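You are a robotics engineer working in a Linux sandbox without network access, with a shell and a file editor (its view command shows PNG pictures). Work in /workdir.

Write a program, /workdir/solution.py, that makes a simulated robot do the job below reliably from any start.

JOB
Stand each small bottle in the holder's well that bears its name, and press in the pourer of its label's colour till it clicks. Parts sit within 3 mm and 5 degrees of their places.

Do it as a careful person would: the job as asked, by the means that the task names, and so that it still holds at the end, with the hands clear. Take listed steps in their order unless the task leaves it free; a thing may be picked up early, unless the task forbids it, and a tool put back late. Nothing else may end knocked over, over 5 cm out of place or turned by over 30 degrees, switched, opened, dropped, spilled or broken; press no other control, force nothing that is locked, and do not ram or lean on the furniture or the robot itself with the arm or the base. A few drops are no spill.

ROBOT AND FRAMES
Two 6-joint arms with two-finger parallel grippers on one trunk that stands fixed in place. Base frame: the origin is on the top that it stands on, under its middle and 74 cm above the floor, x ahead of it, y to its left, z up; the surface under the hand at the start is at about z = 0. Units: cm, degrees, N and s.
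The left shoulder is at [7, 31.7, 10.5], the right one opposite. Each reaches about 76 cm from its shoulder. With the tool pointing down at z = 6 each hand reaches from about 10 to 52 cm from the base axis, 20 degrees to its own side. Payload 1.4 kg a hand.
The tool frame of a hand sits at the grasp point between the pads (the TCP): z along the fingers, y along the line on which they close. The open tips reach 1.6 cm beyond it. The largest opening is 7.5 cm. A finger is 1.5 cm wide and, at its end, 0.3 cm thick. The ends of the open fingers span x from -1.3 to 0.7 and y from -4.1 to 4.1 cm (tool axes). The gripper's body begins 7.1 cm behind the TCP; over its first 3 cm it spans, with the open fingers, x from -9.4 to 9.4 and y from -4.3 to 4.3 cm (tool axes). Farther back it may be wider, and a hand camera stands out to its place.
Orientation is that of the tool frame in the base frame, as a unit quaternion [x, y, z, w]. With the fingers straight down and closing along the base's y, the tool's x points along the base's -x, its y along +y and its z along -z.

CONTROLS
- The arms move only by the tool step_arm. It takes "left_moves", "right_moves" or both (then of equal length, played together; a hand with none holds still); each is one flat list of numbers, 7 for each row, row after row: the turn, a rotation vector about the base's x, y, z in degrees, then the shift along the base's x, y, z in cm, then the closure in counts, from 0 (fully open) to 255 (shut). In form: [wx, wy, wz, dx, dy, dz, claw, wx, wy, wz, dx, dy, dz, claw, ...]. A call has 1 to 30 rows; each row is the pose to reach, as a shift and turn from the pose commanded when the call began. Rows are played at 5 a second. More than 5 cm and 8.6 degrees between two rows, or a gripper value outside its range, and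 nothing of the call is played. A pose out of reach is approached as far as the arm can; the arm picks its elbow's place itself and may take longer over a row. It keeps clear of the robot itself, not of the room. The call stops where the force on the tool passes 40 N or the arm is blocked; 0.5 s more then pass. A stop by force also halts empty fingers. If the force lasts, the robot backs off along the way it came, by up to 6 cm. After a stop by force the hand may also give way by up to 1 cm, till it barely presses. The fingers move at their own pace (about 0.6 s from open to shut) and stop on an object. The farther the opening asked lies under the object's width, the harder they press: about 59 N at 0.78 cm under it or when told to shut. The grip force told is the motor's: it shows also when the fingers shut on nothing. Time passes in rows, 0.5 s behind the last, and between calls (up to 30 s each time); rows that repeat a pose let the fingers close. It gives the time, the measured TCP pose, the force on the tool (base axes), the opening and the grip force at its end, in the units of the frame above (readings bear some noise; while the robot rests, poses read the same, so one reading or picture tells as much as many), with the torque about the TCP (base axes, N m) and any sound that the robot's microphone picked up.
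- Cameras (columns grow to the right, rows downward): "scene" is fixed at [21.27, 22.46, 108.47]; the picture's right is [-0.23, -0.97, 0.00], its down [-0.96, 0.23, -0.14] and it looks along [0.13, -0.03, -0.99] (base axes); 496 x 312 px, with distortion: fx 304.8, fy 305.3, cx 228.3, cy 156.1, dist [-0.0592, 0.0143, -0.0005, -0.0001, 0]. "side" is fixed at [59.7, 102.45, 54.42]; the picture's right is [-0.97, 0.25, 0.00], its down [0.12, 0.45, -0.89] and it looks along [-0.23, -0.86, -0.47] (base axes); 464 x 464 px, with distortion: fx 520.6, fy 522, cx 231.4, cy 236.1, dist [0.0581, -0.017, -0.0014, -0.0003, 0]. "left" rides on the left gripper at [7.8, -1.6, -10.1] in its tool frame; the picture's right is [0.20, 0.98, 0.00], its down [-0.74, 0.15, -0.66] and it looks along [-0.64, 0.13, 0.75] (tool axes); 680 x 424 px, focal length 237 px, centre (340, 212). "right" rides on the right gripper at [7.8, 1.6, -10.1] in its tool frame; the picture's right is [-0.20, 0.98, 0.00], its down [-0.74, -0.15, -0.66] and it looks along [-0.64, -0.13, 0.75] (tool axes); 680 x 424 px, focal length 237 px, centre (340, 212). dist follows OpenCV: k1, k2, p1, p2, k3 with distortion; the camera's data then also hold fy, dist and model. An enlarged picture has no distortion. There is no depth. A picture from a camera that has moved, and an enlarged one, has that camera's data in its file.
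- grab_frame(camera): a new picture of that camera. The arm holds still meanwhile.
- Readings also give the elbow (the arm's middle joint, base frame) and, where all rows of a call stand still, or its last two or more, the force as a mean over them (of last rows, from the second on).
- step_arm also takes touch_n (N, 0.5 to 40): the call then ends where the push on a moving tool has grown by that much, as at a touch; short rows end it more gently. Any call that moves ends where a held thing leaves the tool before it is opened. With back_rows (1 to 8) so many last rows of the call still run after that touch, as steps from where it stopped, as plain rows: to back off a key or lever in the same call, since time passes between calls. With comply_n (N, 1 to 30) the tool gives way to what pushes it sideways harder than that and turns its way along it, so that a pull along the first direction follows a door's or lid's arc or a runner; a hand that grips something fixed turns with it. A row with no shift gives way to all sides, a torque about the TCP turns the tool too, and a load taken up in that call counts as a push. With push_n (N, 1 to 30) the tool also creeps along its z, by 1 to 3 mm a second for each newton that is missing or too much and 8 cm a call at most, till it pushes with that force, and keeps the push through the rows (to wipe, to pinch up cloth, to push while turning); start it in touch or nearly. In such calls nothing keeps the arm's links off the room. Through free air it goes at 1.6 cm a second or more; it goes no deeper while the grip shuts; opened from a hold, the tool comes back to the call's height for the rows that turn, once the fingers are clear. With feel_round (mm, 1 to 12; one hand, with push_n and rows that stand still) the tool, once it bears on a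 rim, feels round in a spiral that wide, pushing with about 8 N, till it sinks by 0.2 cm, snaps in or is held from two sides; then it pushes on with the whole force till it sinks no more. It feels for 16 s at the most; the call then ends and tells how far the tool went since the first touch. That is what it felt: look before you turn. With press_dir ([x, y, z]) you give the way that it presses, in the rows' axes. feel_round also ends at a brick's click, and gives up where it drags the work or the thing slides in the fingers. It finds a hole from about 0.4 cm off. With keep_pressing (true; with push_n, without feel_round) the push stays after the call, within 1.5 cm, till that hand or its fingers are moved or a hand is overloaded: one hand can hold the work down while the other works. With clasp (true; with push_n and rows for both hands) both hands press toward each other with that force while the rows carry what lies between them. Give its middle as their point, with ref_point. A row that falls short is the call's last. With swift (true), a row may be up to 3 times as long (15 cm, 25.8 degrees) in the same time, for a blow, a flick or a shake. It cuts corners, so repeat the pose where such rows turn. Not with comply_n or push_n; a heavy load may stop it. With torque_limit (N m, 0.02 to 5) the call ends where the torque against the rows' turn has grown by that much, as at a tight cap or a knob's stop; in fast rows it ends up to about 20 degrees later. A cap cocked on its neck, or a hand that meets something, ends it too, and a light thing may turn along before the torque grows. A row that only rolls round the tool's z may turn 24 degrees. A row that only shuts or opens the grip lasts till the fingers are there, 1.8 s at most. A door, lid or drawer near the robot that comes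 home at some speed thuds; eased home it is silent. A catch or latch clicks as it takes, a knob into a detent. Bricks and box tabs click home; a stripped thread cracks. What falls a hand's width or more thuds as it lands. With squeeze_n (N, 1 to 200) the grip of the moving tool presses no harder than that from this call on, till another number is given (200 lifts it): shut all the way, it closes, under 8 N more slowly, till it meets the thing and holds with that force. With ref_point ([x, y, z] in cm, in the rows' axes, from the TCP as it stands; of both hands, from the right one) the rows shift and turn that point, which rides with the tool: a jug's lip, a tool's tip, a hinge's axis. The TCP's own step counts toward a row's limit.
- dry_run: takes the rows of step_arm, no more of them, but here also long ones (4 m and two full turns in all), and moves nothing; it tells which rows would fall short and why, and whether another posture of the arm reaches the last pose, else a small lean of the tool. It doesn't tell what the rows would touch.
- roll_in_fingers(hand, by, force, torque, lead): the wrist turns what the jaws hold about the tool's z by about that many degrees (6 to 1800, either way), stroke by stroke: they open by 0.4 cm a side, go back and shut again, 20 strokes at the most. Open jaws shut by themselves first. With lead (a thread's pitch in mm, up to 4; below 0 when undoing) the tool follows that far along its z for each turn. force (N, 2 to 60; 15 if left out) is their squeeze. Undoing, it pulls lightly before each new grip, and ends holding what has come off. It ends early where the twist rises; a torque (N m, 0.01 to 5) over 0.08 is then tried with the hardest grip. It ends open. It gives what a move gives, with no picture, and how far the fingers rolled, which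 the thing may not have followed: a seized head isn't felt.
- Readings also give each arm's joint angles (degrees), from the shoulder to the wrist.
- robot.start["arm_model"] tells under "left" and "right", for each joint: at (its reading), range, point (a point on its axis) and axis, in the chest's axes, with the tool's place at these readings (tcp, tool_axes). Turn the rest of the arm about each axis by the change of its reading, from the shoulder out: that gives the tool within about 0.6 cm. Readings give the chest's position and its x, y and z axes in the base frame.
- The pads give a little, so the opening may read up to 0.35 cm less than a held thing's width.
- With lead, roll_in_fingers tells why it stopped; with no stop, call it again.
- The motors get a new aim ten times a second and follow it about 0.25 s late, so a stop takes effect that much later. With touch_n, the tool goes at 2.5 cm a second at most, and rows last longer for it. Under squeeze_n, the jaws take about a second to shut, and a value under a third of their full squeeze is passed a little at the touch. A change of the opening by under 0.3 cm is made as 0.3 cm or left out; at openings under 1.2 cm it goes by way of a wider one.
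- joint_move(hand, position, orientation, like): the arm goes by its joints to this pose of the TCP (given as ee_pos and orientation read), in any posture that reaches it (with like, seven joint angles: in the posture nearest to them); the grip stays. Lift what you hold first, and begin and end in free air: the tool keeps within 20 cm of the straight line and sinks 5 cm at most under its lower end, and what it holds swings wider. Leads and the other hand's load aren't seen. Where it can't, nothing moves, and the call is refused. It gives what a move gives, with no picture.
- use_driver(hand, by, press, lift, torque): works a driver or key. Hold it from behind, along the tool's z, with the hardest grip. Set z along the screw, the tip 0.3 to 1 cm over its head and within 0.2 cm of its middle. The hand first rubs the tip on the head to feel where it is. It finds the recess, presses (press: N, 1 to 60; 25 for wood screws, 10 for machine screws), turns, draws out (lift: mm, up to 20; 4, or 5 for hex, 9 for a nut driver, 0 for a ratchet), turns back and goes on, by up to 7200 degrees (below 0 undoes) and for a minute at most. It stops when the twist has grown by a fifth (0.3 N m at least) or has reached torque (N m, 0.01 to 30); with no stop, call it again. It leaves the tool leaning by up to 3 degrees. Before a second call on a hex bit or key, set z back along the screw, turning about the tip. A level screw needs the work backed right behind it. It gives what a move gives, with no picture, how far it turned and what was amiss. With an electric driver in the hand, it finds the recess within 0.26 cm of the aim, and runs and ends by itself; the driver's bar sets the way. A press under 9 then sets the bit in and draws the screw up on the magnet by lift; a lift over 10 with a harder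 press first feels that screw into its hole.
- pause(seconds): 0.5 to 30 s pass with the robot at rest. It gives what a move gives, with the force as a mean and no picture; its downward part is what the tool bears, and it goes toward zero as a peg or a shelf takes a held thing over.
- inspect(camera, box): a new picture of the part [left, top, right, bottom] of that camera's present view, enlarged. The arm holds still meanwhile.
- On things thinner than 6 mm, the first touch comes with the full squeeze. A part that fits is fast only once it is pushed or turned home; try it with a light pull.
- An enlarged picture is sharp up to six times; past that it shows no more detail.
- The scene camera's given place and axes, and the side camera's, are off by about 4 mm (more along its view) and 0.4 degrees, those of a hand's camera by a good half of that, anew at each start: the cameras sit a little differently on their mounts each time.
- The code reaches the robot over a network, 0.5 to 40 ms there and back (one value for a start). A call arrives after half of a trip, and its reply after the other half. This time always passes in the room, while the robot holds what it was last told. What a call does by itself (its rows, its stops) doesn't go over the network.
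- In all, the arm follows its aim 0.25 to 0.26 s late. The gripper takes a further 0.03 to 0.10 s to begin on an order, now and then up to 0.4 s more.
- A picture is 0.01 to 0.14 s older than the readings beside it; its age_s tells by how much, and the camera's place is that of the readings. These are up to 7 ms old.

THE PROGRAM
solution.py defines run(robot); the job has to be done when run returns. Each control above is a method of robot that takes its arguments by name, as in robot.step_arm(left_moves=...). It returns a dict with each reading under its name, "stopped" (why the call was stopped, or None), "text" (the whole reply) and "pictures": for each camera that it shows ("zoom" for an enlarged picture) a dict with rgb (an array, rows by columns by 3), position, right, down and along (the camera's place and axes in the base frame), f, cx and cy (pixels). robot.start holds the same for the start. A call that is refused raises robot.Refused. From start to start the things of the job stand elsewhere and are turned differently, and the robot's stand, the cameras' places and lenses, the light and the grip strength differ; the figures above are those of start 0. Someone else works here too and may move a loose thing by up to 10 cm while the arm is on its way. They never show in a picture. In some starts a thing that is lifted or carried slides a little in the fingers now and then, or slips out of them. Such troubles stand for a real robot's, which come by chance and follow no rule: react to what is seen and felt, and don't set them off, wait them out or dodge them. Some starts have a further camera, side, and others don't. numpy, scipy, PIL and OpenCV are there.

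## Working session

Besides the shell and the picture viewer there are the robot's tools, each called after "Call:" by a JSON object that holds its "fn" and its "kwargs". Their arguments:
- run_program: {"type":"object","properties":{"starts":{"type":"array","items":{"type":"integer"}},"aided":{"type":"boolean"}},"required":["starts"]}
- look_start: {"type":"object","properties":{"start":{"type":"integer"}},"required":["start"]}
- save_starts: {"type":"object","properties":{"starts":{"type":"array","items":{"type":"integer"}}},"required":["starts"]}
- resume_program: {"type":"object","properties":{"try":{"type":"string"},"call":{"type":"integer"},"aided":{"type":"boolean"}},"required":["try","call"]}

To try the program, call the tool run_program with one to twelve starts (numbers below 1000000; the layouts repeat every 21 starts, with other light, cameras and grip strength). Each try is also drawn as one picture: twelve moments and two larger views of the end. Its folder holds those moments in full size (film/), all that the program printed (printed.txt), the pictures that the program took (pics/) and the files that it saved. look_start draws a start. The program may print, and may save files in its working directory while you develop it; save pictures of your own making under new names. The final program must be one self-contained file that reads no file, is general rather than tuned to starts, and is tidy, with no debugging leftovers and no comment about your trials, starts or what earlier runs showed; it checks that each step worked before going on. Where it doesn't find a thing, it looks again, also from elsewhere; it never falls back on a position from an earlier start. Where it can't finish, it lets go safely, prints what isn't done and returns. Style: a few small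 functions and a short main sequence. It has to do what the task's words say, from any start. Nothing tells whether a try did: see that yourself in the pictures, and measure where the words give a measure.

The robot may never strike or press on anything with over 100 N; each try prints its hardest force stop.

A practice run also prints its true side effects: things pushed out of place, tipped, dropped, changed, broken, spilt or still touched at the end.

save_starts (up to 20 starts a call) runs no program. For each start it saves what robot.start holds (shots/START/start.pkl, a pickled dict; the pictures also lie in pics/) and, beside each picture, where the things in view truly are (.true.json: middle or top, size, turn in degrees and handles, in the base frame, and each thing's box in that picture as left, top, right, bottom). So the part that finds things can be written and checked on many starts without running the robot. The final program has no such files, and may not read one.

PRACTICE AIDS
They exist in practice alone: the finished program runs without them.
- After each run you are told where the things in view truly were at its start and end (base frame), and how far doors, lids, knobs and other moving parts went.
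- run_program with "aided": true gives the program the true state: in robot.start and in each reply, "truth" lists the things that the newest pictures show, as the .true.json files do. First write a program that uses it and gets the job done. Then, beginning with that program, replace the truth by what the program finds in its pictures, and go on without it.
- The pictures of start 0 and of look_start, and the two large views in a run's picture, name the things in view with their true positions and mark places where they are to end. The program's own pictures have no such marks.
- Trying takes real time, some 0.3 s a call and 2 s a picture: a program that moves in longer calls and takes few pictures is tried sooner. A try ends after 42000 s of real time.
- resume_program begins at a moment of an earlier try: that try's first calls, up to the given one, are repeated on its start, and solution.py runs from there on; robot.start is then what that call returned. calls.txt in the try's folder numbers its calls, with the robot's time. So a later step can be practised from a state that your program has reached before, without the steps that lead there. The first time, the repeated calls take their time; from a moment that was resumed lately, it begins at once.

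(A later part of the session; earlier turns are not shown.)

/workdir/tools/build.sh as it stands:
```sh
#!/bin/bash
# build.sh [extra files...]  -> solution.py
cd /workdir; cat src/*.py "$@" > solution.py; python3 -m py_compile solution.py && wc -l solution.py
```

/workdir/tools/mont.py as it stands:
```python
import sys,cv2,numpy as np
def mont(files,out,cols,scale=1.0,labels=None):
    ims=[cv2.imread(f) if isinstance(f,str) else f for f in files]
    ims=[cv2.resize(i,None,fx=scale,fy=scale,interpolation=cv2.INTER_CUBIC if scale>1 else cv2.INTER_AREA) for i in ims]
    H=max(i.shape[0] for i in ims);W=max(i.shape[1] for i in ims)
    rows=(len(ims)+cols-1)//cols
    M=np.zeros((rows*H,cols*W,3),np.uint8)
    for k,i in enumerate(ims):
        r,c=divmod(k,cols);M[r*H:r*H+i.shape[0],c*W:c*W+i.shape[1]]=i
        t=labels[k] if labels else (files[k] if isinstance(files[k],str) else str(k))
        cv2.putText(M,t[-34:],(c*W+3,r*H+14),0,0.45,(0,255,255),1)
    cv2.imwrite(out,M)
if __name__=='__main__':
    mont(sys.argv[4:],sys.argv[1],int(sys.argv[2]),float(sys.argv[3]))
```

View /workdir/v/m.jpg

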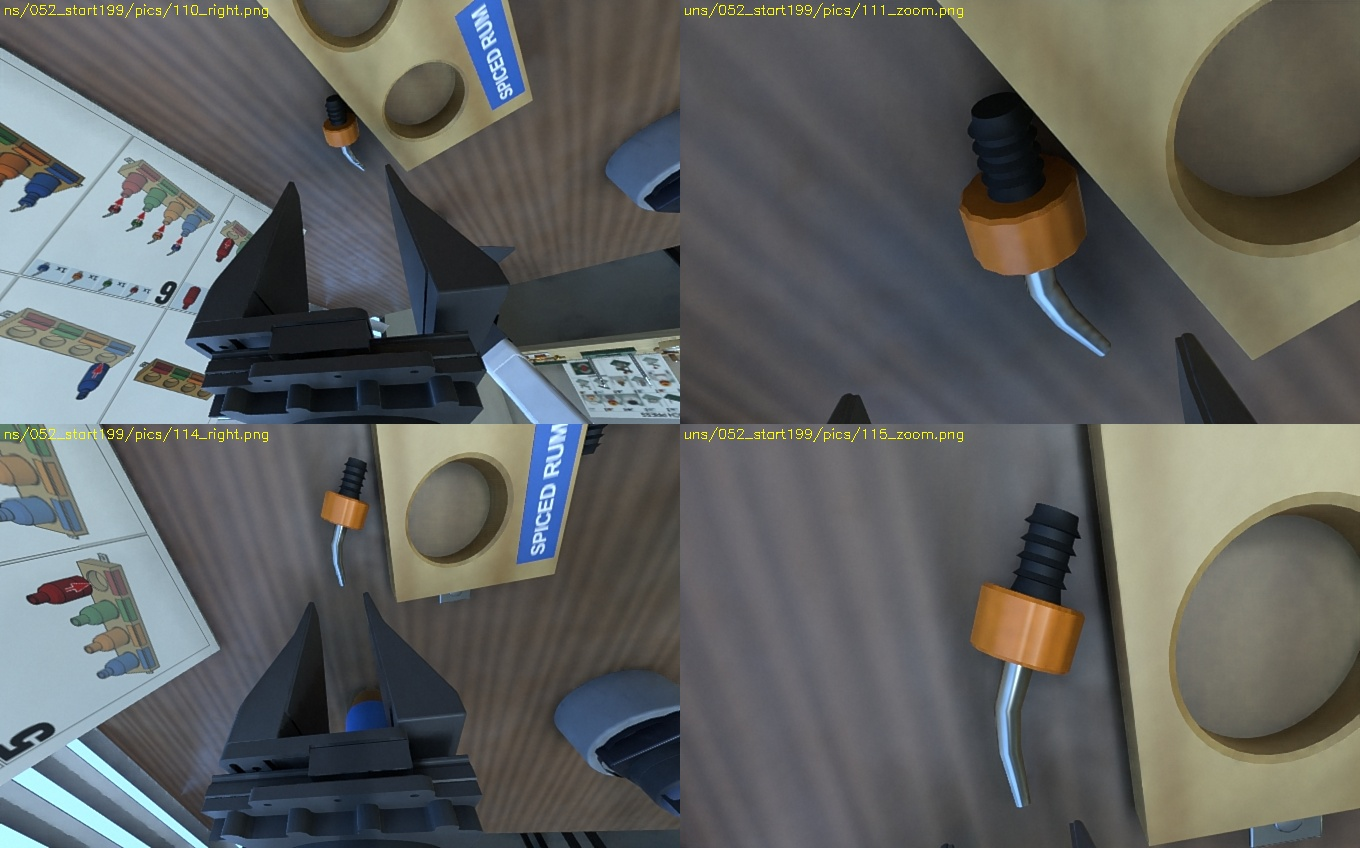

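```bash
cd /workdir; kill $(cat v/mem.pid); awk '{split($4,a,":"); if(a[1]>m)m=a[1]} END{print "peak",m}' v/mem.log; cat runs/052_start187/printed.txt; awk 'NR>=150 && NR<=330' runs/052_start187/calls.txt | awk '{printf "%s:%s:%s ", $1,$2,substr($4,1,4)}'; ls runs/052_start187/pics | grep png | sed -n '60,150p' | tr '\n' ' '
```

```text
peak 543
Setback: the orange bottle or its place is not seen.
Setback: the orange bottle has moved.
Setback: the orange bottle has moved.
Setback: the orange bottle has moved.
Setback: the orange bottle is not where it was.
Setback: the orange bottle has moved.
Not done: the orange bottle is not in its well.
Not done: the orange pourer has not clicked into its bottle.
Not done: the green bottle is not in its well.
Not done: the green pourer has not clicked into its bottle.
150:200.6:step 151:203.3:step 152:206.6:step 153:206.6:grab 154:206.7:insp 155:208.8:step 156:210.7:step 157:212.8:step 158:215.0:step 159:217.1:step 160:217.1:grab 161:217.1:insp 162:219.5:step 163:221.4:step 164:223.3:step 165:225.3:step 166:227.2:step 167:229.5:step 168:231.7:step 169:233.6:step 170:234.9:step 171:234.9:grab 172:235.0:insp 173:236.3:step 174:238.0:step 175:242.5:step 176:247.1:grab 177:247.2:insp 178:248.0:dry_ 179:248.0:dry_ 180:248.1:dry_ 181:248.1:dry_ 182:248.3:dry_ 183:248.4:dry_ 184:250.3:step 185:252.5:step 186:252.5:grab 187:252.6:insp 188:254.4:step 189:256.7:step 190:256.8:grab 191:256.8:insp 192:258.8:step 193:261.0:step 194:263.1:step 195:265.2:step 196:266.9:step 197:269.7:step 198:275.2:step 199:275.2:grab 200:275.2:insp 201:275.5:grab 202:275.5:insp 203:277.9:step 204:295.1:step 205:295.1:grab 206:295.1:insp 207:296.9:step 208:299.1:step 209:300.4:step 210:303.0:step 211:305.3:step 212:305.3:grab 213:305.3:insp 214:305.6:grab 215:305.6:insp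 216:309.3:step 217:309.3:grab 218:309.4:insp 219:309.4:insp 220:312.9:step 221:312.9:grab 222:316.4:step 223:316.4:grab 224:318.5:step 225:318.5:grab 226:322.2:step 227:322.2:grab 228:322.4:insp 229:322.4:insp 230:324.4:step 231:324.4:grab 232:326.5:step 233:326.6:grab 234:328.9:step 235:329.0:grab 236:345.7:step 237:352.3:step 238:353.3:step 239:353.3:grab 240:353.3:insp 241:355.2:step 242:357.5:step 243:359.4:step 244:359.4:grab 245:359.5:insp 246:361.7:step 247:363.8:step 248:365.5:step 249:367.7:step 250:374.3:step 251:374.3:grab 252:374.3:insp 253:376.2:step 254:378.1:step 255:380.3:step 256:382.2:step 257:383.3:step 258:385.1:step 259:387.2:step 260:387.2:grab 261:387.2:insp 262:388.9:dry_ 263:388.9:dry_ 264:389.2:dry_ 265:389.3:dry_ 266:392.8:step 267:397.6:step 268:397.6:grab 269:397.6:insp 270:399.3:step 271:401.6:step 272:401.6:grab 273:401.7:insp 274:403.9:step 275:406.6:step 276:408.7:step 277:410.8:step 278:412.8:step 279:414.5:step 280:418.0:step 281:421.8:step 282:421.8:grab 283:421.8:insp 284:423.8:step 285:426.2:step 286:428.1:step 287:430.0:step 288:432.0:step 289:432.0:grab 290:432.0:insp 291:434.2:step 292:436.4:step 293:438.3:step 294:440.2:step 295:442.2:step 296:444.1:step 297:446.0:step 298:447.9:step 299:449.3:step 300:449.3:grab 301:449.3:insp 302:450.6:step 303:452.3:step 304:454.6:step 305:454.6:grab 306:454.7:insp 307:455.9:dry_ 308:455.9:dry_ 309:456.0:dry_ 310:456.0:dry_ 311:456.3:dry_ 312:456.3:dry_ 313:459.9:step 314:464.6:step 315:464.6:grab 316:464.6:insp 317:465.0:grab 318:465.0:insp 319:466.9:step 320:468.7:step 321:468.7:grab 322:468.8:insp 323:471.0:step 324:471.0:grab 325:471.1:insp 326:473.2:step 327:475.2:step 328:477.7:step 329:479.8:step 330:481.6:step 178_right.png 179_zoom.png 186_right.png 187_zoom.png 199_right.png 200_zoom.png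 204_right.png 206_zoom.png 215_right.png 216_zoom.png 219_right.png 220_zoom.png 230_right.png 231_zoom.png 232_right.png 233_zoom.png 237_right.png 238_zoom.png 244_right.png 245_zoom.png 246_right.png 247_zoom.png 249_right.png 250_zoom.png 251_zoom.png 254_right.png 256_right.png 258_right.png 260_right.png 261_zoom.png 262_zoom.png 264_right.png 266_right.png 268_right.png 273_right.png 274_zoom.png 278_right.png 279_zoom.png 286_right.png 287_zoom.png 296_right.png 297_zoom.png 304_right.png 305_zoom.png 308_right.png 309_zoom.png 319_right.png 320_zoom.png 327_right.png 328_zoom.png 338_right.png 339_zoom.png 344_right.png 345_zoom.png 354_right.png 355_zoom.png 356_right.png 357_zoom.png 360_right.png 361_zoom.png 363_right.png 364_zoom.png 373_right.png 374_zoom.png 378_right.png 379_zoom.png 385_right.png 386_zoom.png 390_right.png 391_zoom.png 401_right.png 402_zoom.png 407_right.png 408_zoom.png 417_right.png 418_zoom.png 421_right.png 422_zoom.png 424_right.png 425_zoom.png 437_right.png 438_zoom.png 449_right.png 450_zoom.png 455_right.png 456_zoom.png 462_right.png 463_zoom.png 469_right.png 470_zoom.png 473_right.png 
```

View /workdir/runs/052_start187/film.png

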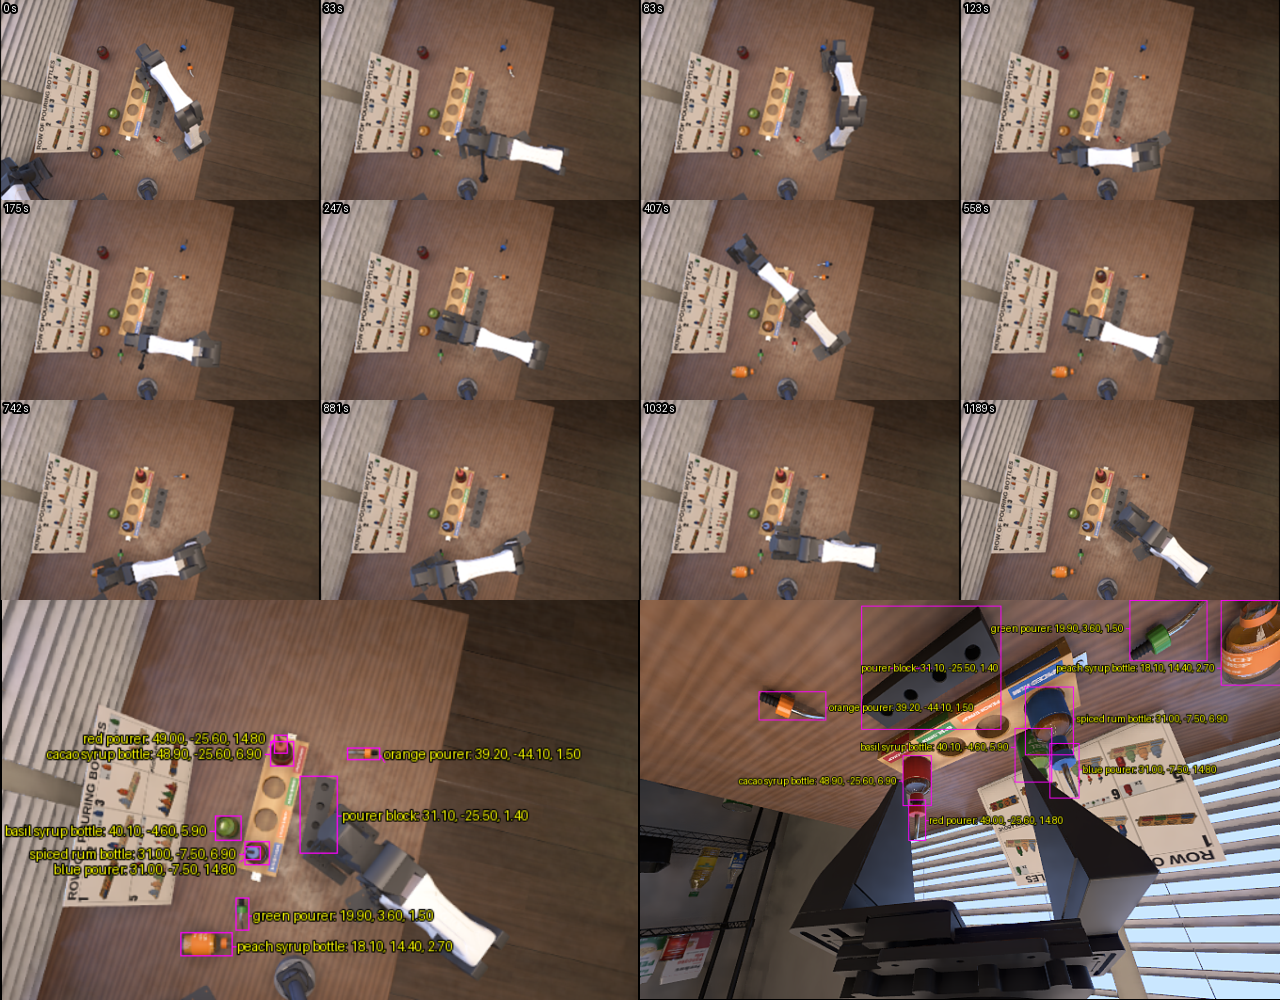

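```bash
cd /workdir/runs/052_start187/pics; python3 ../../../tools/mont.py ../../../v/m.jpg 4 0.55 204_right.png 215_right.png 219_right.png 220_zoom.png 230_right.png 231_zoom.png 232_right.png 237_right.png 238_zoom.png 244_right.png 245_zoom.png 246_right.png 249_right.png 250_zoom.png 251_zoom.png 260_right.png
```

```text
(no output)
```

View /workdir/v/m.jpg

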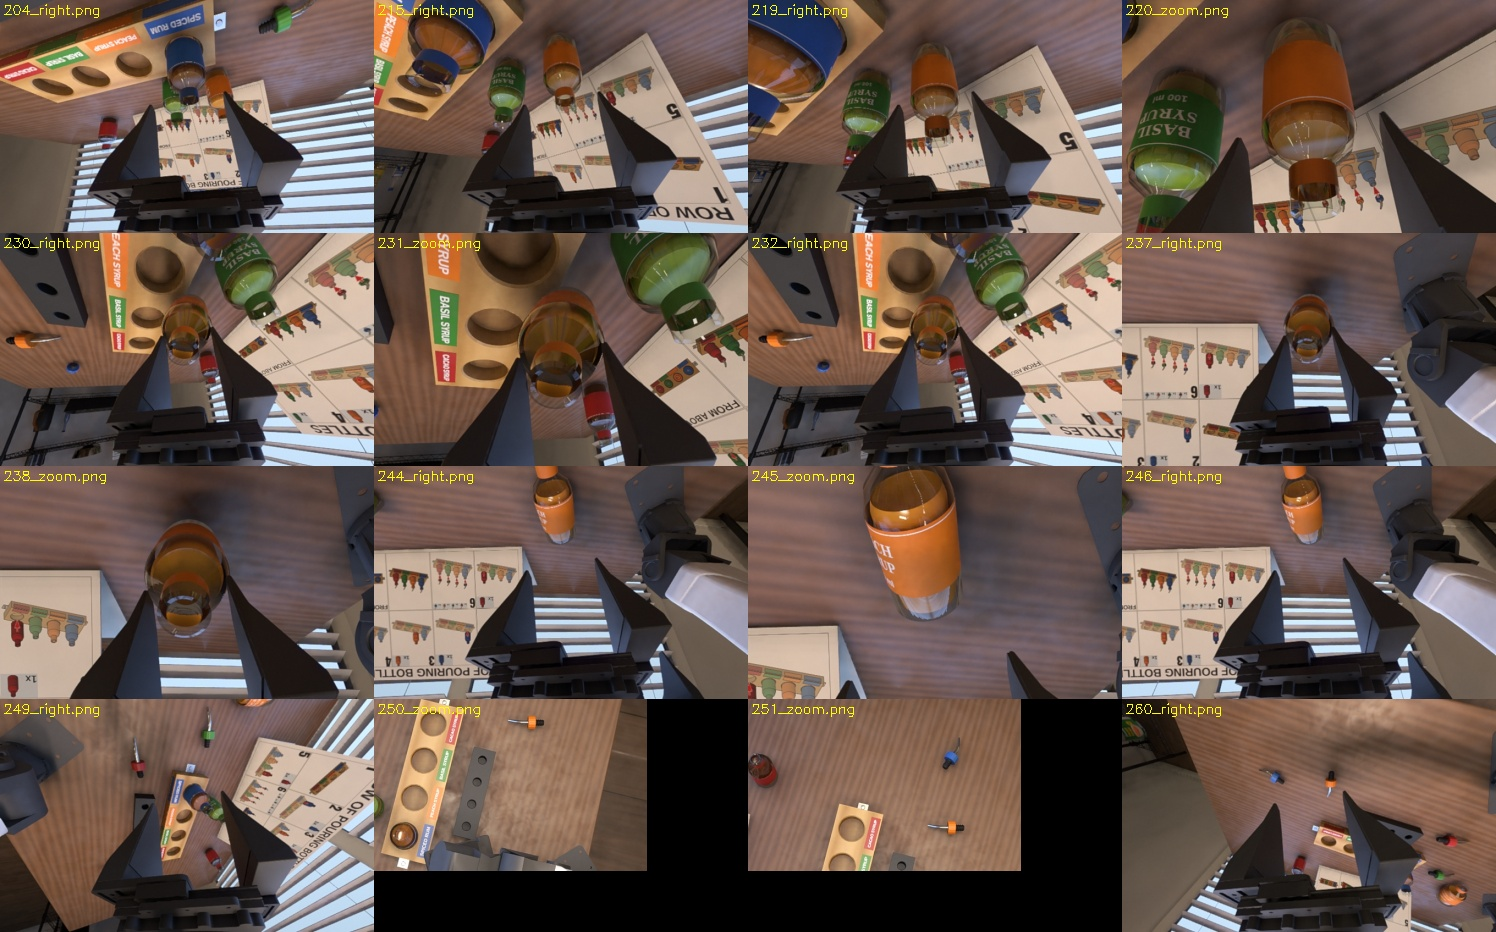

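```bash
cd /workdir/runs/052_start187/pics; python3 ../../../tools/mont.py ../../../v/m.jpg 2 1 219_right.png 230_right.png 231_zoom.png 238_zoom.png; python3 - <<'EOF'
import json,numpy as np
np.set_printoptions(precision=2,suppress=True)
for n in ('215_right','219_right','230_right','237_right','244_right'):
    d=json.load(open(n+'.json'));print(n,{k:np.round(v,2) for k,v in d.items() if k in('position','along','right','down')})
EOF
```

```text
215_right {'position': array([21.73,  0.9 , 20.86]), 'right': array([-0.18,  0.98,  0.09]), 'down': array([0.47, 0.  , 0.88]), 'along': array([ 0.87,  0.2 , -0.46])}
219_right {'position': array([23.4 ,  1.41, 15.95]), 'right': array([-0.2 ,  0.98,  0.08]), 'down': array([0.47, 0.02, 0.88]), 'along': array([ 0.86,  0.22, -0.47])}
230_right {'position': array([27.72, -8.68, 19.08]), 'right': array([0.34, 0.93, 0.14]), 'down': array([ 0.36, -0.26,  0.9 ]), 'along': array([ 0.87, -0.26, -0.42])}
237_right {'position': array([11.8 ,  9.13, 16.75]), 'right': array([-0.81,  0.59,  0.02]), 'down': array([0.28, 0.34, 0.9 ]), 'along': array([ 0.52,  0.73, -0.44])}
244_right {'position': array([10.1 ,  6.61, 22.56]), 'right': array([-0.79,  0.62,  0.03]), 'down': array([0.29, 0.33, 0.9 ]), 'along': array([ 0.54,  0.72, -0.44])}
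```

View /workdir/v/m.jpg

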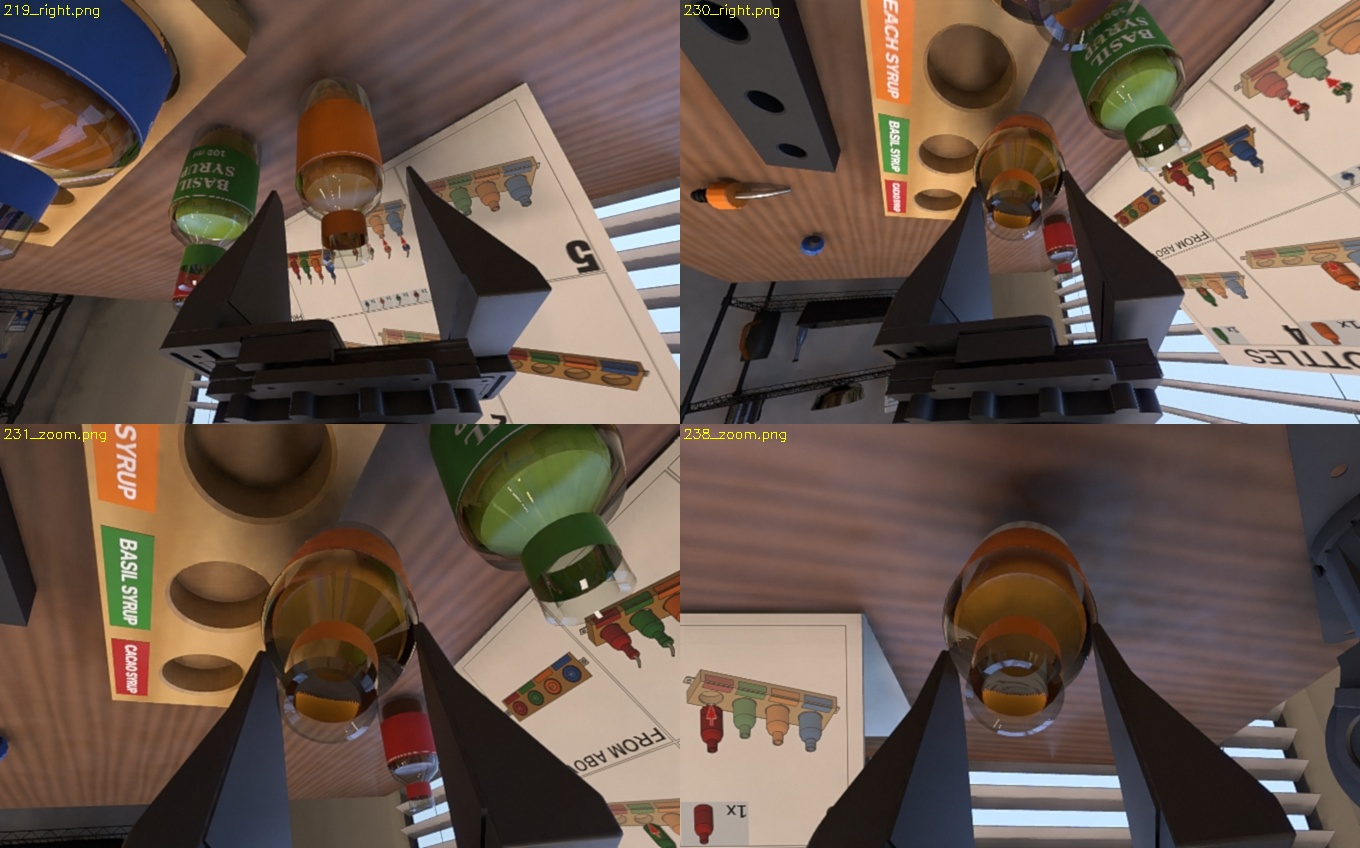

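```bash
cd /workdir; tools/build.sh exp/dev.py exp/trace.py; cd runs/052_start187; awk 'NR>=400' calls.txt | awk '{printf "%s:%s:%s ", $1,int($2),substr($4,1,4)}' | cut -c1-6000; echo; ls pics | grep png | sed -n '150,420p' | sed 's/.png//;s/right/r/;s/zoom/z/' | tr '\n' ' '
```

```text
1642 solution.py
400:564:dry_ 401:564:dry_ 402:566:dry_ 403:566:dry_ 404:568:step 405:573:step 406:573:grab 407:573:insp 408:573:dry_ 409:573:dry_ 410:575:step 411:577:step 412:577:grab 413:577:insp 414:579:step 415:581:step 416:583:step 417:590:step 418:590:grab 419:590:insp 420:592:step 421:594:step 422:596:step 423:598:step 424:600:step 425:600:grab 426:600:insp 427:602:step 428:604:step 429:604:grab 430:604:insp 431:607:step 432:609:step 433:611:step 434:613:step 435:616:step 436:617:step 437:620:step 438:622:step 439:623:step 440:623:grab 441:623:insp 442:624:step 443:626:step 444:628:step 445:628:grab 446:628:insp 447:629:dry_ 448:629:dry_ 449:633:step 450:636:step 451:636:grab 452:636:insp 453:638:step 454:640:step 455:642:step 456:642:grab 457:642:insp 458:644:step 459:647:step 460:648:step 461:650:step 462:651:step 463:653:step 464:654:step 465:655:step 466:656:step 467:658:step 468:660:step 469:662:step 470:662:grab 471:662:insp 472:663:dry_ 473:663:dry_ 474:668:step 475:668:grab 476:668:insp 477:668:insp 478:672:step 479:672:grab 480:675:step 481:675:grab 482:677:step 483:677:grab 484:681:step 485:681:grab 486:681:insp 487:681:insp 488:683:step 489:683:grab 490:685:step 491:685:grab 492:688:step 493:688:grab 494:701:step 495:701:grab 496:701:insp 497:701:insp 498:704:step 499:704:grab 500:708:step 501:708:grab 502:710:step 503:710:grab 504:714:step 505:714:grab 506:714:insp 507:714:insp 508:716:step 509:716:grab 510:719:step 511:719:grab 512:721:step 513:721:grab 514:734:dry_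 515:734:dry_ 516:734:dry_ 517:734:dry_ 518:735:dry_ 519:735:dry_ 520:737:step 521:741:step 522:741:grab 523:741:insp 524:742:grab 525:742:insp 526:744:step 527:746:step 528:746:grab 529:746:insp 530:747:grab 531:747:insp 532:748:step 533:749:step 534:751:step 535:753:step 536:757:step 537:757:grab 538:757:insp 539:757:insp 540:761:step 541:761:grab 542:764:step 543:764:grab 544:766:step 545:766:grab 546:770:step 547:770:grab 548:770:insp 549:770:insp 550:772:step 551:772:grab 552:774:step 553:774:grab 554:776:step 555:776:grab 556:789:step 557:789:grab 558:789:insp 559:789:insp 560:793:step 561:793:grab 562:796:step 563:796:grab 564:799:step 565:799:grab 566:803:step 567:803:grab 568:803:insp 569:803:insp 570:805:step 571:805:grab 572:807:step 573:807:grab 574:810:step 575:810:grab 576:825:dry_ 577:825:dry_ 578:825:dry_ 579:825:dry_ 580:826:dry_ 581:826:dry_ 582:828:step 583:832:step 584:832:grab 585:832:insp 586:834:step 587:837:step 588:837:grab 589:837:insp 590:837:grab 591:837:insp 592:838:step 593:840:step 594:842:step 595:843:step 596:847:step 597:847:grab 598:847:insp 599:847:insp 600:851:step 601:851:grab 602:854:step 603:854:grab 604:856:step 605:856:grab 606:860:step 607:860:grab 608:860:insp 609:860:insp 610:862:step 611:862:grab 612:864:step 613:864:grab 614:867:step 615:867:grab 616:881:step 617:881:grab 618:881:insp 619:881:insp 620:885:step 621:885:grab 622:888:step 623:888:grab 624:891:step 625:891:grab 626:895:step 627:895:grab 628:895:insp 629:895:insp 630:897:step 631:897:grab 632:899:step 633:899:grab 634:902:step 635:902:grab 636:917:dry_ 637:917:dry_ 638:917:dry_ 639:917:dry_ 640:918:dry_ 641:918:dry_ 642:920:step 643:924:step 644:924:grab 645:924:insp 646:926:step 647:929:step 648:929:grab 649:929:insp 650:929:grab 651:929:insp 652:930:step 653:932:step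 654:933:step 655:935:step 656:939:step 657:939:grab 658:939:insp 659:939:insp 660:943:step 661:943:grab 662:946:step 663:946:grab 664:948:step 665:948:grab 666:952:step 667:952:grab 668:952:insp 669:952:insp 670:954:step 671:954:grab 672:956:step 673:956:grab 674:959:step 675:959:grab 676:972:step 677:972:grab 678:972:insp 679:972:insp 680:976:step 681:976:grab 682:979:step 683:979:grab 684:982:step 685:982:grab 686:985:step 687:985:grab 688:985:insp 689:985:insp 690:987:step 691:987:grab 692:990:step 693:990:grab 694:993:step 695:993:grab 696:1007:dry_ 697:1007:dry_ 698:1007:dry_ 699:1007:dry_ 700:1008:dry_ 701:1008:dry_ 702:1010:step 703:1014:step 704:1014:grab 705:1014:insp 706:1016:step 707:1017:step 708:1017:grab 709:1017:insp 710:1018:grab 711:1018:insp 712:1019:step 713:1020:step 714:1022:step 715:1024:step 716:1028:step 717:1028:grab 718:1028:insp 719:1028:insp 720:1032:step 721:1032:grab 722:1035:step 723:1035:grab 724:1037:step 725:1037:grab 726:1041:step 727:1041:grab 728:1041:insp 729:1041:insp 730:1043:step 731:1043:grab 732:1045:step 733:1045:grab 734:1047:step 735:1047:grab 736:1060:step 737:1060:grab 738:1060:insp 739:1060:insp 740:1064:step 741:1064:grab 742:1067:step 743:1067:grab 744:1070:step 745:1070:grab 746:1074:step 747:1074:grab 748:1074:insp 749:1074:insp 750:1076:step 751:1076:grab 752:1078:step 753:1078:grab 754:1081:step 755:1081:grab 756:1096:dry_ 757:1096:dry_ 758:1096:dry_ 759:1096:dry_ 760:1097:dry_ 761:1097:dry_ 762:1099:step 763:1103:step 764:1103:grab 765:1103:insp 766:1105:step 767:1107:step 768:1109:step 769:1109:grab 770:1109:insp 771:1109:grab 772:1109:insp 773:1111:step 774:1112:step 775:1114:step 776:1115:step 777:1120:step 778:1120:grab 779:1120:insp 780:1120:insp 781:1123:step 782:1123:grab 783:1127:step 784:1127:grab 785:1129:step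 786:1129:grab 787:1133:step 788:1133:grab 789:1133:insp 790:1133:insp 791:1135:step 792:1135:grab 793:1137:step 794:1137:grab 795:1139:step 796:1139:grab 797:1148:dry_ 798:1148:dry_ 799:1148:dry_ 800:1148:dry_ 801:1155:step 802:1155:grab 803:1155:insp 804:1155:insp 805:1158:step 806:1158:grab 807:1162:step 808:1162:grab 809:1164:step 810:1164:grab 811:1168:step 812:1168:grab 813:1168:insp 814:1168:insp 815:1170:step 816:1170:grab 817:1172:step 818:1172:grab 819:1174:step 820:1174:grab 821:1183:dry_ 822:1183:dry_ 823:1183:dry_ 824:1183:dry_ 825:1189:step 

473_r 474_z 485_r 486_z 490_r 491_z 496_r 497_z 501_r 502_z 516_r 517_z 521_r 522_z 523_z 525_r 527_r 529_r 531_r 532_z 533_z 535_r 537_r 539_r 542_r 543_z 544_z 546_r 548_r 550_r 552_r 553_z 554_z 556_r 558_r 560_r 570_r 571_z 572_r 573_z 576_r 577_z 578_r 579_z 585_r 586_z 587_z 589_r 591_r 593_r 595_r 596_z 597_z 599_r 601_r 603_r 606_r 607_z 608_z 610_r 612_r 614_r 616_r 617_z 618_z 620_r 622_r 624_r 634_r 635_z 638_r 639_z 640_r 641_z 647_r 648_z 649_z 651_r 653_r 655_r 657_r 658_z 659_z 661_r 663_r 665_r 668_r 669_z 670_z 672_r 674_r 676_r 678_r 679_z 680_z 682_r 684_r 686_r 695_r 696_z 700_r 701_z 702_r 703_z 709_r 710_z 711_z 713_r 715_r 717_r 719_r 720_z 721_z 723_r 725_r 727_r 729_r 730_z 731_z 733_r 736_r 738_r 740_r 741_z 742_z 744_r 746_r 748_r 757_r 758_z 761_r 762_z 763_r 764_z 770_r 771_z 772_z 775_r 777_r 779_r 781_r 782_z 783_z 785_r 787_r 789_r 791_r 792_z 793_z 795_r 797_r 799_r 801_r 802_z 803_z 805_r 807_r 809_r 819_r 820_z 824_r 825_z 826_r 827_z 833_r 834_z 835_z 837_r 839_r 841_r 843_r 844_z 845_z 847_r 849_r 851_r 858_r 859_z 860_z 862_r 864_r 866_r 868_r 869_z 870_z 872_r 874_r 876_r 
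```

Call:
{"fn": "run_program", "kwargs": {"starts": [187], "aided": true}}

```text
start 187: the program ran to its end; ended at 903 s after 717 calls; force stops 0; side effects: none; picture: runs/054_start187/film.png
truly, at the start (base frame, cm): spiced rum bottle middle [28.0, 12.0, 5.9], turned 135.0 degrees; peach syrup bottle middle [35.3, 3.8, 5.9], turned 42.0 degrees; basil syrup bottle middle [40.1, -4.6, 5.9], turned -82.0 degrees; cacao syrup bottle middle [70.0, -15.4, 5.9], turned 144.0 degrees; blue pourer middle [52.2, -54.4, 1.5], turned 24.0 degrees; orange pourer middle [39.4, -49.8, 1.5], turned -112.0 degrees; green pourer middle [21.7, 3.7, 1.5], turned 112.0 degrees; red pourer middle [16.8, -17.5, 1.5], turned -68.0 degrees; pourer block middle [31.1, -25.5, 1.4], turned -45.0 degrees; leaflet middle [53.4, 11.6, 13.3], turned -37.0 degrees
truly, at the end (base frame, cm): spiced rum bottle middle [31.0, -7.5, 6.9], turned 116.0 degrees; peach syrup bottle middle [36.9, -13.6, 6.9], turned 7.0 degrees; basil syrup bottle middle [42.9, -19.7, 6.9], turned -128.0 degrees; cacao syrup bottle middle [48.9, -25.6, 6.9], turned 176.0 degrees; blue pourer middle [31.0, -7.5, 14.8], turned 46.0 degrees; orange pourer middle [36.9, -13.6, 14.8], turned 41.0 degrees; green pourer middle [42.9, -19.7, 14.8], turned 19.0 degrees; red pourer middle [48.9, -25.6, 14.8], turned 16.0 degrees; pourer block middle [31.1, -25.5, 1.4], turned -45.0 degrees
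Setback: the fingers missed the blue pourer.
```

```bash
cd /workdir; grep -nE '^(>>|!!|==|saved)' runs/054_start187/log.txt | grep -vE 'lower|line_up|reach_for|take|bring|feed|let_go' | cut -c1-420; grep -n -A32 '>> stand orange' runs/054_start187/log.txt | cut -c1-260
```

```text
5:>> calibrate ('blue', 'orange', 'green', 'red') holder
41:== survey 35s | None block [ 30.5 -24.8  -0. ] 0 | blue bottle [27.4 12.7  6. ] 0 | orange bottle [34.7  4.4  6. ] 0 | green bottle [39.5 -4.   6. ] 0 | red bottle [ 69.3 -14.8   6. ] 0 | blue pourer [ 51.2 -53.    1.7] 66 | orange pourer [ 39.8 -49.6   1.6] 90 | green pourer [22.2  4.8  1.5] 90 | red pourer [ 17.3 -16.4   1.5] 90
42:>> set_aside orange pourer
43:saved 39 set_aside
75:>> set_aside green pourer
76:saved 67 set_aside
109:>> set_aside red pourer
110:saved 100 set_aside
142:>> stand blue bottle
143:saved 140 stand
188:>> stand orange bottle
189:saved 183 stand
235:>> stand green bottle
236:saved 227 stand
283:>> stand red bottle
284:saved 273 stand
331:>> insert blue pourer
332:saved 314 insert
348:!! insert the fingers missed the blue pourer
349:>> back_out
350:saved 327 back_out
372:== survey 31s | None block [ 30.5 -24.8  -0. ] 0 | blue bottle [30.3 -7.   7. ] 0 | orange bottle [ 36.3 -13.    7. ] 0 | green bottle [ 42.3 -19.1   7. ] 0 | red bottle [ 48.3 -25.1   7. ] 0 | blue pourer [ 53.8 -51.4   1.5] 90 | orange pourer [ 38.6 -44.6   1.5] 90 | green pourer [20.   3.4  1.5] 90 | red pourer [ 16.6 -13.3   1.6] 90
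373:>> set_aside blue pourer
374:saved 351 set_aside
407:>> insert blue pourer
408:saved 386 insert
456:>> press blue pourer
457:saved 437 press
483:>> insert orange pourer
484:saved 471 insert
534:>> press orange pourer
535:saved 518 press
559:>> insert green pourer
560:saved 550 insert
622:>> press green pourer
623:saved 617 press
648:>> insert red pourer
649:saved 645 insert
698:>> press red pourer
699:saved 693 press
724:== end 800s 717 calls
188:>> stand orange bottle
189-saved 183 stand
190->> take orange bottle
191->> reach_for orange bottle
192-184 t=237.8 n5 held [27.7  -9.46 14.69] aim-q [-0.28 -0.87 -0.91  0.65  0.29  0.3 ] F [-0.41  0.74 -1.1 ] op 7.49 
193-185 t=240.1 n8 held [32.1   3.45 14.08] aim-q [ 0.41  1.16 -1.27  1.08 -0.57 -0.69] F [-1.8 -2.6 -1.8] op 7.49 
194- look d041 hand [-0.07 -0.15 -0.22  0.05 -0.19 -0.06] | h 8.3  | bo [0.8  0.77] [ 0.01  0.01 -0.01  0.15 -0.15 -0.  ]
195-188 t=242.1 n5 held [32.16  3.23 13.98] aim-q [ 0.38  1.18 -1.25  0.99 -0.48 -0.49] F [-1.48 -2.6  -1.58] op 7.49 
196-189 t=244.5 n9 held [33.76  3.96  8.89] aim-q [-0.36  1.17  0.84 -0.88  0.43  0.37] F [-0.5  0.7  1.3] op 7.49 
197- look d042 hand [-0.1   0.12  0.01 -0.27  0.03  0.04] | h 3.3  | bo [0.75 0.71] [ 0.02 -0.03  0.01 -0.06 -0.07  0.  ]
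198-192 t=246.8 n8 held [33.8   4.1   8.65] aim-q [-0.34  1.01  0.51 -0.48 -0.91 -0.66] F [-1.  -1.1  0.2] op 7.49 
199-193 t=249.0 n8 held [33.9   3.95  8.7 ] aim-q [-0.3  -1.44  0.44 -0.45 -0.59  0.74] F [1.3 1.2 0.3] op 7.49 
200-194 t=251.3 n9 held [34.68  4.35  6.52] aim-q [-0.32  1.22  0.28 -0.56 -0.7   0.43] F [-0.5  0.5  0.2] op 7.49 
201-<< reach_for 10.7s (5.4, 0.2)
202-195 t=253.1 n5 held [34.69  4.36  6.51] aim-q [-0.29  1.22  0.25 -0.49 -0.79  0.34] F [-1.25 -0.5   2.29] op 5.36 
203-196 t=256.0 n12 held [34.77  4.31  3.96] aim-q [-0.23  0.39 -1.92  0.48 -0.71  0.23] F [-2.  -2.5 -3. ] op 5.36 
204-<< take 14.5s 
205->> bring
206-197 t=261.8 n19 held [ 36.36 -13.     5.02] aim-q [ 0.41 -2.05  0.42 -1.31 -0.9  -0.52] F [ 2.   1.9 -1.6] op 5.36 
207-<< bring 6.5s 
208->> feed ('blue', 'orange', 'green', 'red') holder
209->> line_up ('blue', 'orange', 'green', 'red') holder
210- look d043 hand [-0.04 -0.04 -0.11  0.1  -0.08 -0.06] | h 10.1  | bo [0.82 0.72] [-0.05 -0.07 -0.02  0.17 -0.5  -0.39]
211-200 t=263.9 n6 held [ 36.31 -13.02   3.89] aim-q [ 0.45  0.68  0.02 -0.88  0.3  -0.57] F [ 0.2 -0.7 -0.1] op 5.36 
212-201 t=266.1 n8 held [ 36.32 -12.97   3.99] aim-q [ 0.43 -2.15  0.11 -0.98  0.3  -0.27] F [ 2.   0.6 -1.8] op 5.36 
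213- look d044 hand [ 0.04 -0.02 -0.02 -0.11 -0.15 -0.05] | h 9.5  | bo [0.83 0.86] [-0.01  0.   -0.   -0.14 -0.1  -0.23]
214-<< line_up 6.2s 
215->> lower
216-204 t=268.5 n8 held [ 36.35 -12.92   3.52] aim-q [ 0.36  0.74 -0.15 -0.65  0.31 -0.37] F [ 0.7  0.  -1.8] op 5.36 
217-205 t=270.5 n7 held [ 36.22 -12.94   3.08] aim-q [ 0.25  0.43 -0.15 -0.67  0.31  0.61] F [-1.  -0.8 -2.5] op 5.36 
218-206 t=272.6 n8 held [ 36.26 -13.     2.68] aim-q [ 0.28  0.45 -0.18 -0.64 -1.   -0.67] F [-0.8 -0.7 -2.5] op 5.36 
219-207 t=274.5 n7 held [ 36.29 -13.03   2.44] aim-q [ 0.25  0.72 -0.23 -0.65 -0.8  -0.62] F [-0.1 -1.2 -1.4] op 5.36 
220-208 t=276.5 n7 held [ 36.21 -12.99   1.91] aim-q [ 0.26  0.44 -0.27 -0.6  -0.8  -0.56] F [ 0.6 -0.3 -2.5] op 5.36 
```

```bash
cd /workdir/runs/052_start187/pics; python3 ../../../tools/mont.py ../../../v/m.jpg 4 0.55 570_right.png 571_zoom.png 576_right.png 577_zoom.png 634_right.png 635_zoom.png 638_right.png 639_zoom.png 695_right.png 696_zoom.png 700_right.png 701_zoom.png 757_right.png 758_zoom.png 761_right.png 762_zoom.png
```

```text
(no output)
```

View /workdir/v/m.jpg

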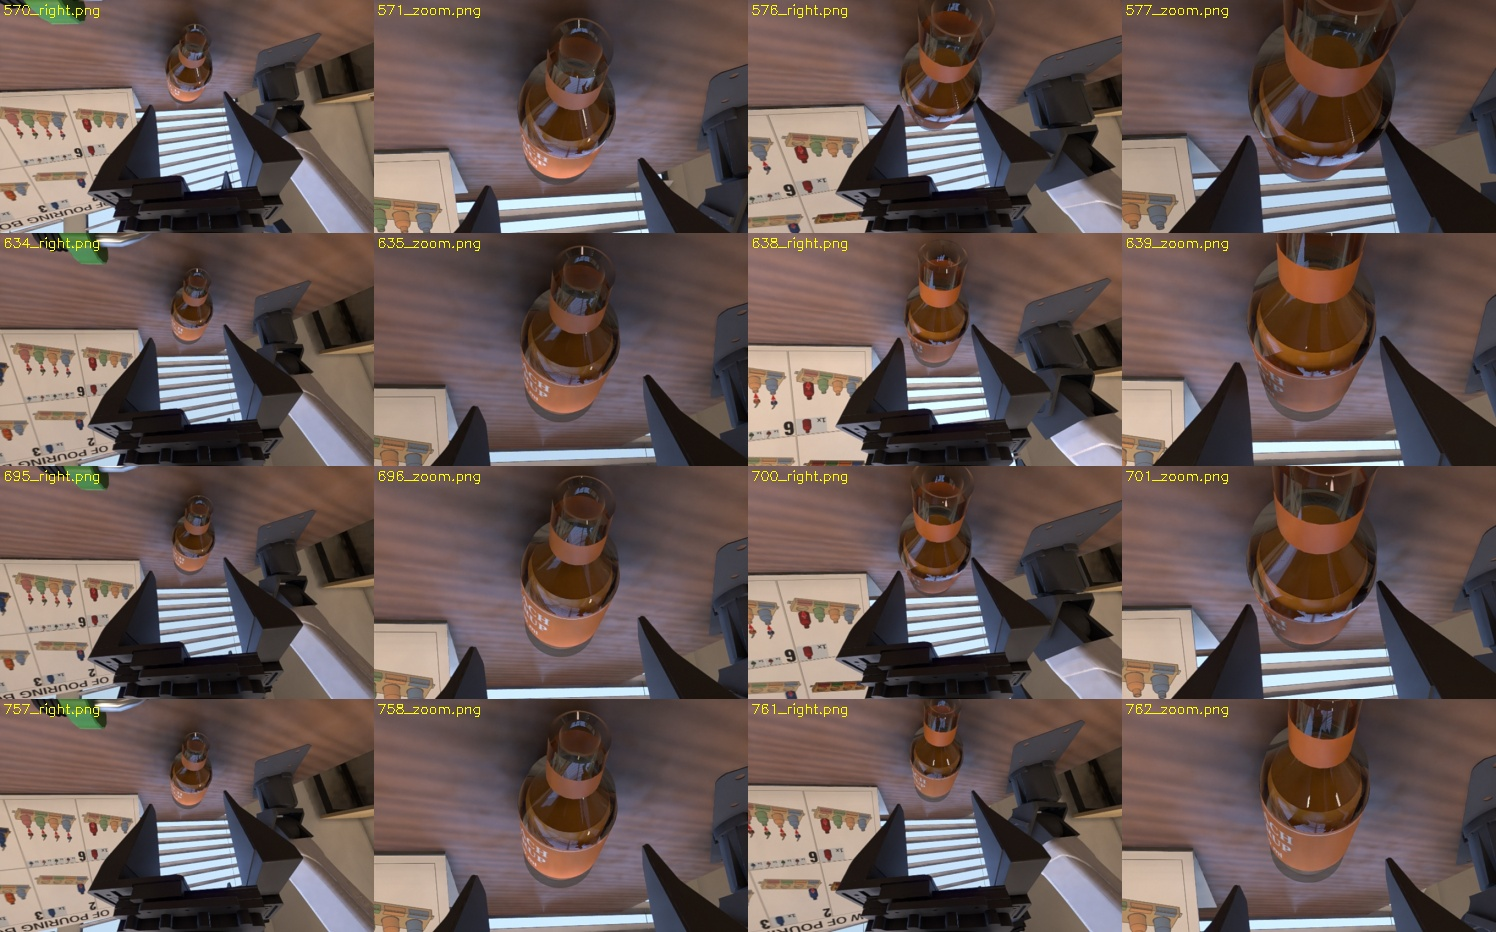

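```bash
cd /workdir; grep -n -A16 '>> stand green' runs/054_start187/log.txt | cut -c1-240; cut -c1-200 exp/fresh162.py; ls shots | tr '\n' ' '; cat tools/embed.py; sed -n 1,40p exp/t51.py
```

```text
235:>> stand green bottle
236-saved 227 stand
237->> take green bottle
238->> reach_for green bottle
239-228 t=292.9 n5 held [ 34.36 -11.7   15.4 ] aim-q [ 0.23 -1.23 -0.75  0.67 -0.42 -0.22] F [ 0.7   0.37 -0.99] op 7.45 
240-229 t=296.4 n13 held [38.48 -5.34 14.31] aim-q [ 0.5   0.86 -0.46  0.3   0.46  0.55] F [-2.4 -3.  -1.5] op 7.45 
241- look d047 hand [-0.06 -0.26  0.03  0.14 -0.16 -0.33] | h 5.1  | bg [0.67 0.73] [ 0.    0.05 -0.01  0.26  0.41  0.  ]
242-232 t=298.4 n5 held [38.38 -5.5  14.53] aim-q [ 0.52  0.79 -0.28  0.23  0.37  0.55] F [-2.97 -2.54 -2.09] op 7.45 
243-233 t=300.7 n9 held [39.19 -4.42  9.22] aim-q [ 0.47  1.24  0.68 -0.56  0.52  0.6 ] F [ 0.3 -0.7  0.7] op 7.45 
244- look d048 hand [ 0.18 -0.12 -0.07  0.02  0.28  0.15] | h 2.6  | bg [0.78 0.71] [ 0.13 -0.1  -0.    0.56 -0.2   0.  ]
245-236 t=303.5 n10 held [39.51 -4.19  6.51] aim-q [ 0.35  0.84  1.06 -0.97  0.74  0.5 ] F [ 0.7 -0.7  0.7] op 7.45 
246-<< reach_for 9.8s (5.4, 0.4)
247-237 t=305.2 n5 held [39.5  -4.15  6.4 ] aim-q [ 0.37  0.87  0.77 -0.62  0.55  0.4 ] F [ 1.01 -0.04  3.37] op 5.29 
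248-238 t=308.0 n11 held [39.6  -3.9   3.95] aim-q [ 0.39  0.41 -1.68  0.83  0.42  0.21] F [-2.3 -2.9 -4.5] op 5.29 
249-<< take 13.9s 
250->> bring
251-239 t=311.4 n14 held [ 42.49 -19.03   4.87] aim-q [-0.33 -2.31  0.43 -0.83 -0.58 -0.68] F [ 3.3  0.8 -2.1] op 5.29 
# dev only: begin anew from a resumed moment
_run0=_run
def _run(robot):
    s0={'arm_model': {'left': {'at': [0.6, 25.15, 0.0, 76.29, 79.2, 89.34, 0.83], 'range': [[-148.0, 173.0], [-88.0, 118.0], [0.0, 0.0], [2.0, 175.0], [-88.0, 88.0], [2.0, 178.0], [-118.0, 118.0]], 'p
    r=robot.pause(seconds=0.5)
    for h in ('left','right'):
        try: r=robot.joint_move(hand=h,position=r[h+'_ee_pos'],orientation=r[h+'_orientation'])
        except robot.Refused as e: log('refused',e)
    r=robot.step_arm(right_moves=[0]*7*3,left_moves=[0]*7*3)
    st=dict(s0);st.update(r);st['pictures']={c:robot.grab_frame(camera=c)['pictures'][c] for c in ('scene','left','right')}
    robot.start=st
    if globals().get('ONLY_SURVEY'):
        b=Bench(robot);b.prepare();b.survey();save(b,'end')
    else: _run0(robot)
0 1 10 11 12 13 14 15 16 162 17 18 19 2 21 22 23 24 26 27 28 29 3 30 31 32 33 34 35 36 37 38 39 5 6 8 9 import sys,base64,zlib,pickle,re
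d=pickle.load(open(sys.argv[1],'rb'));d['rest']['overview']['rgb']=d['rest']['overview']['rgb'][:2,:2]
open('exp/state.py','w').write('import base64,zlib\nRESUME=%s\nSTATE=zlib.decompress(base64.b64decode(%r))\n'%(re.findall(r'state(\d+)',sys.argv[1])[0],base64.b64encode(zlib.compress(pickle.dumps(d)))))
from tools.offl import *
from tools.replay import *
from tools.mont import mont
load_src(globals());G=globals()
def tour_views(r):
    vs=[]
    for d,f in zip(r['views'],r['files']):
        v=View.__new__(View);v.__dict__.update(d);v.rgb=cv2.imread(f)[...,::-1].astype(np.float32)/255;v.blurred={};v.clear=np.ones(v.rgb.shape[:2],np.uint8);vs.append(v)
    return vs
_loc=locate
def locate(*a):
    s=_loc(*a)
    if VERB: print('   ',a[1].middle(),round(tilt(a[1].pose)),((s[:,0]**2+s[:,0]*s[:,1]).sum()).round(2))
    return s
```

Call:
{"fn": "save_starts", "kwargs": {"starts": [187]}}

```text
shots/187: start.pkl, pics/000_scene.true.json, pics/000_right.true.json, pics/000_left.true.json, pics/000_side.true.json
```

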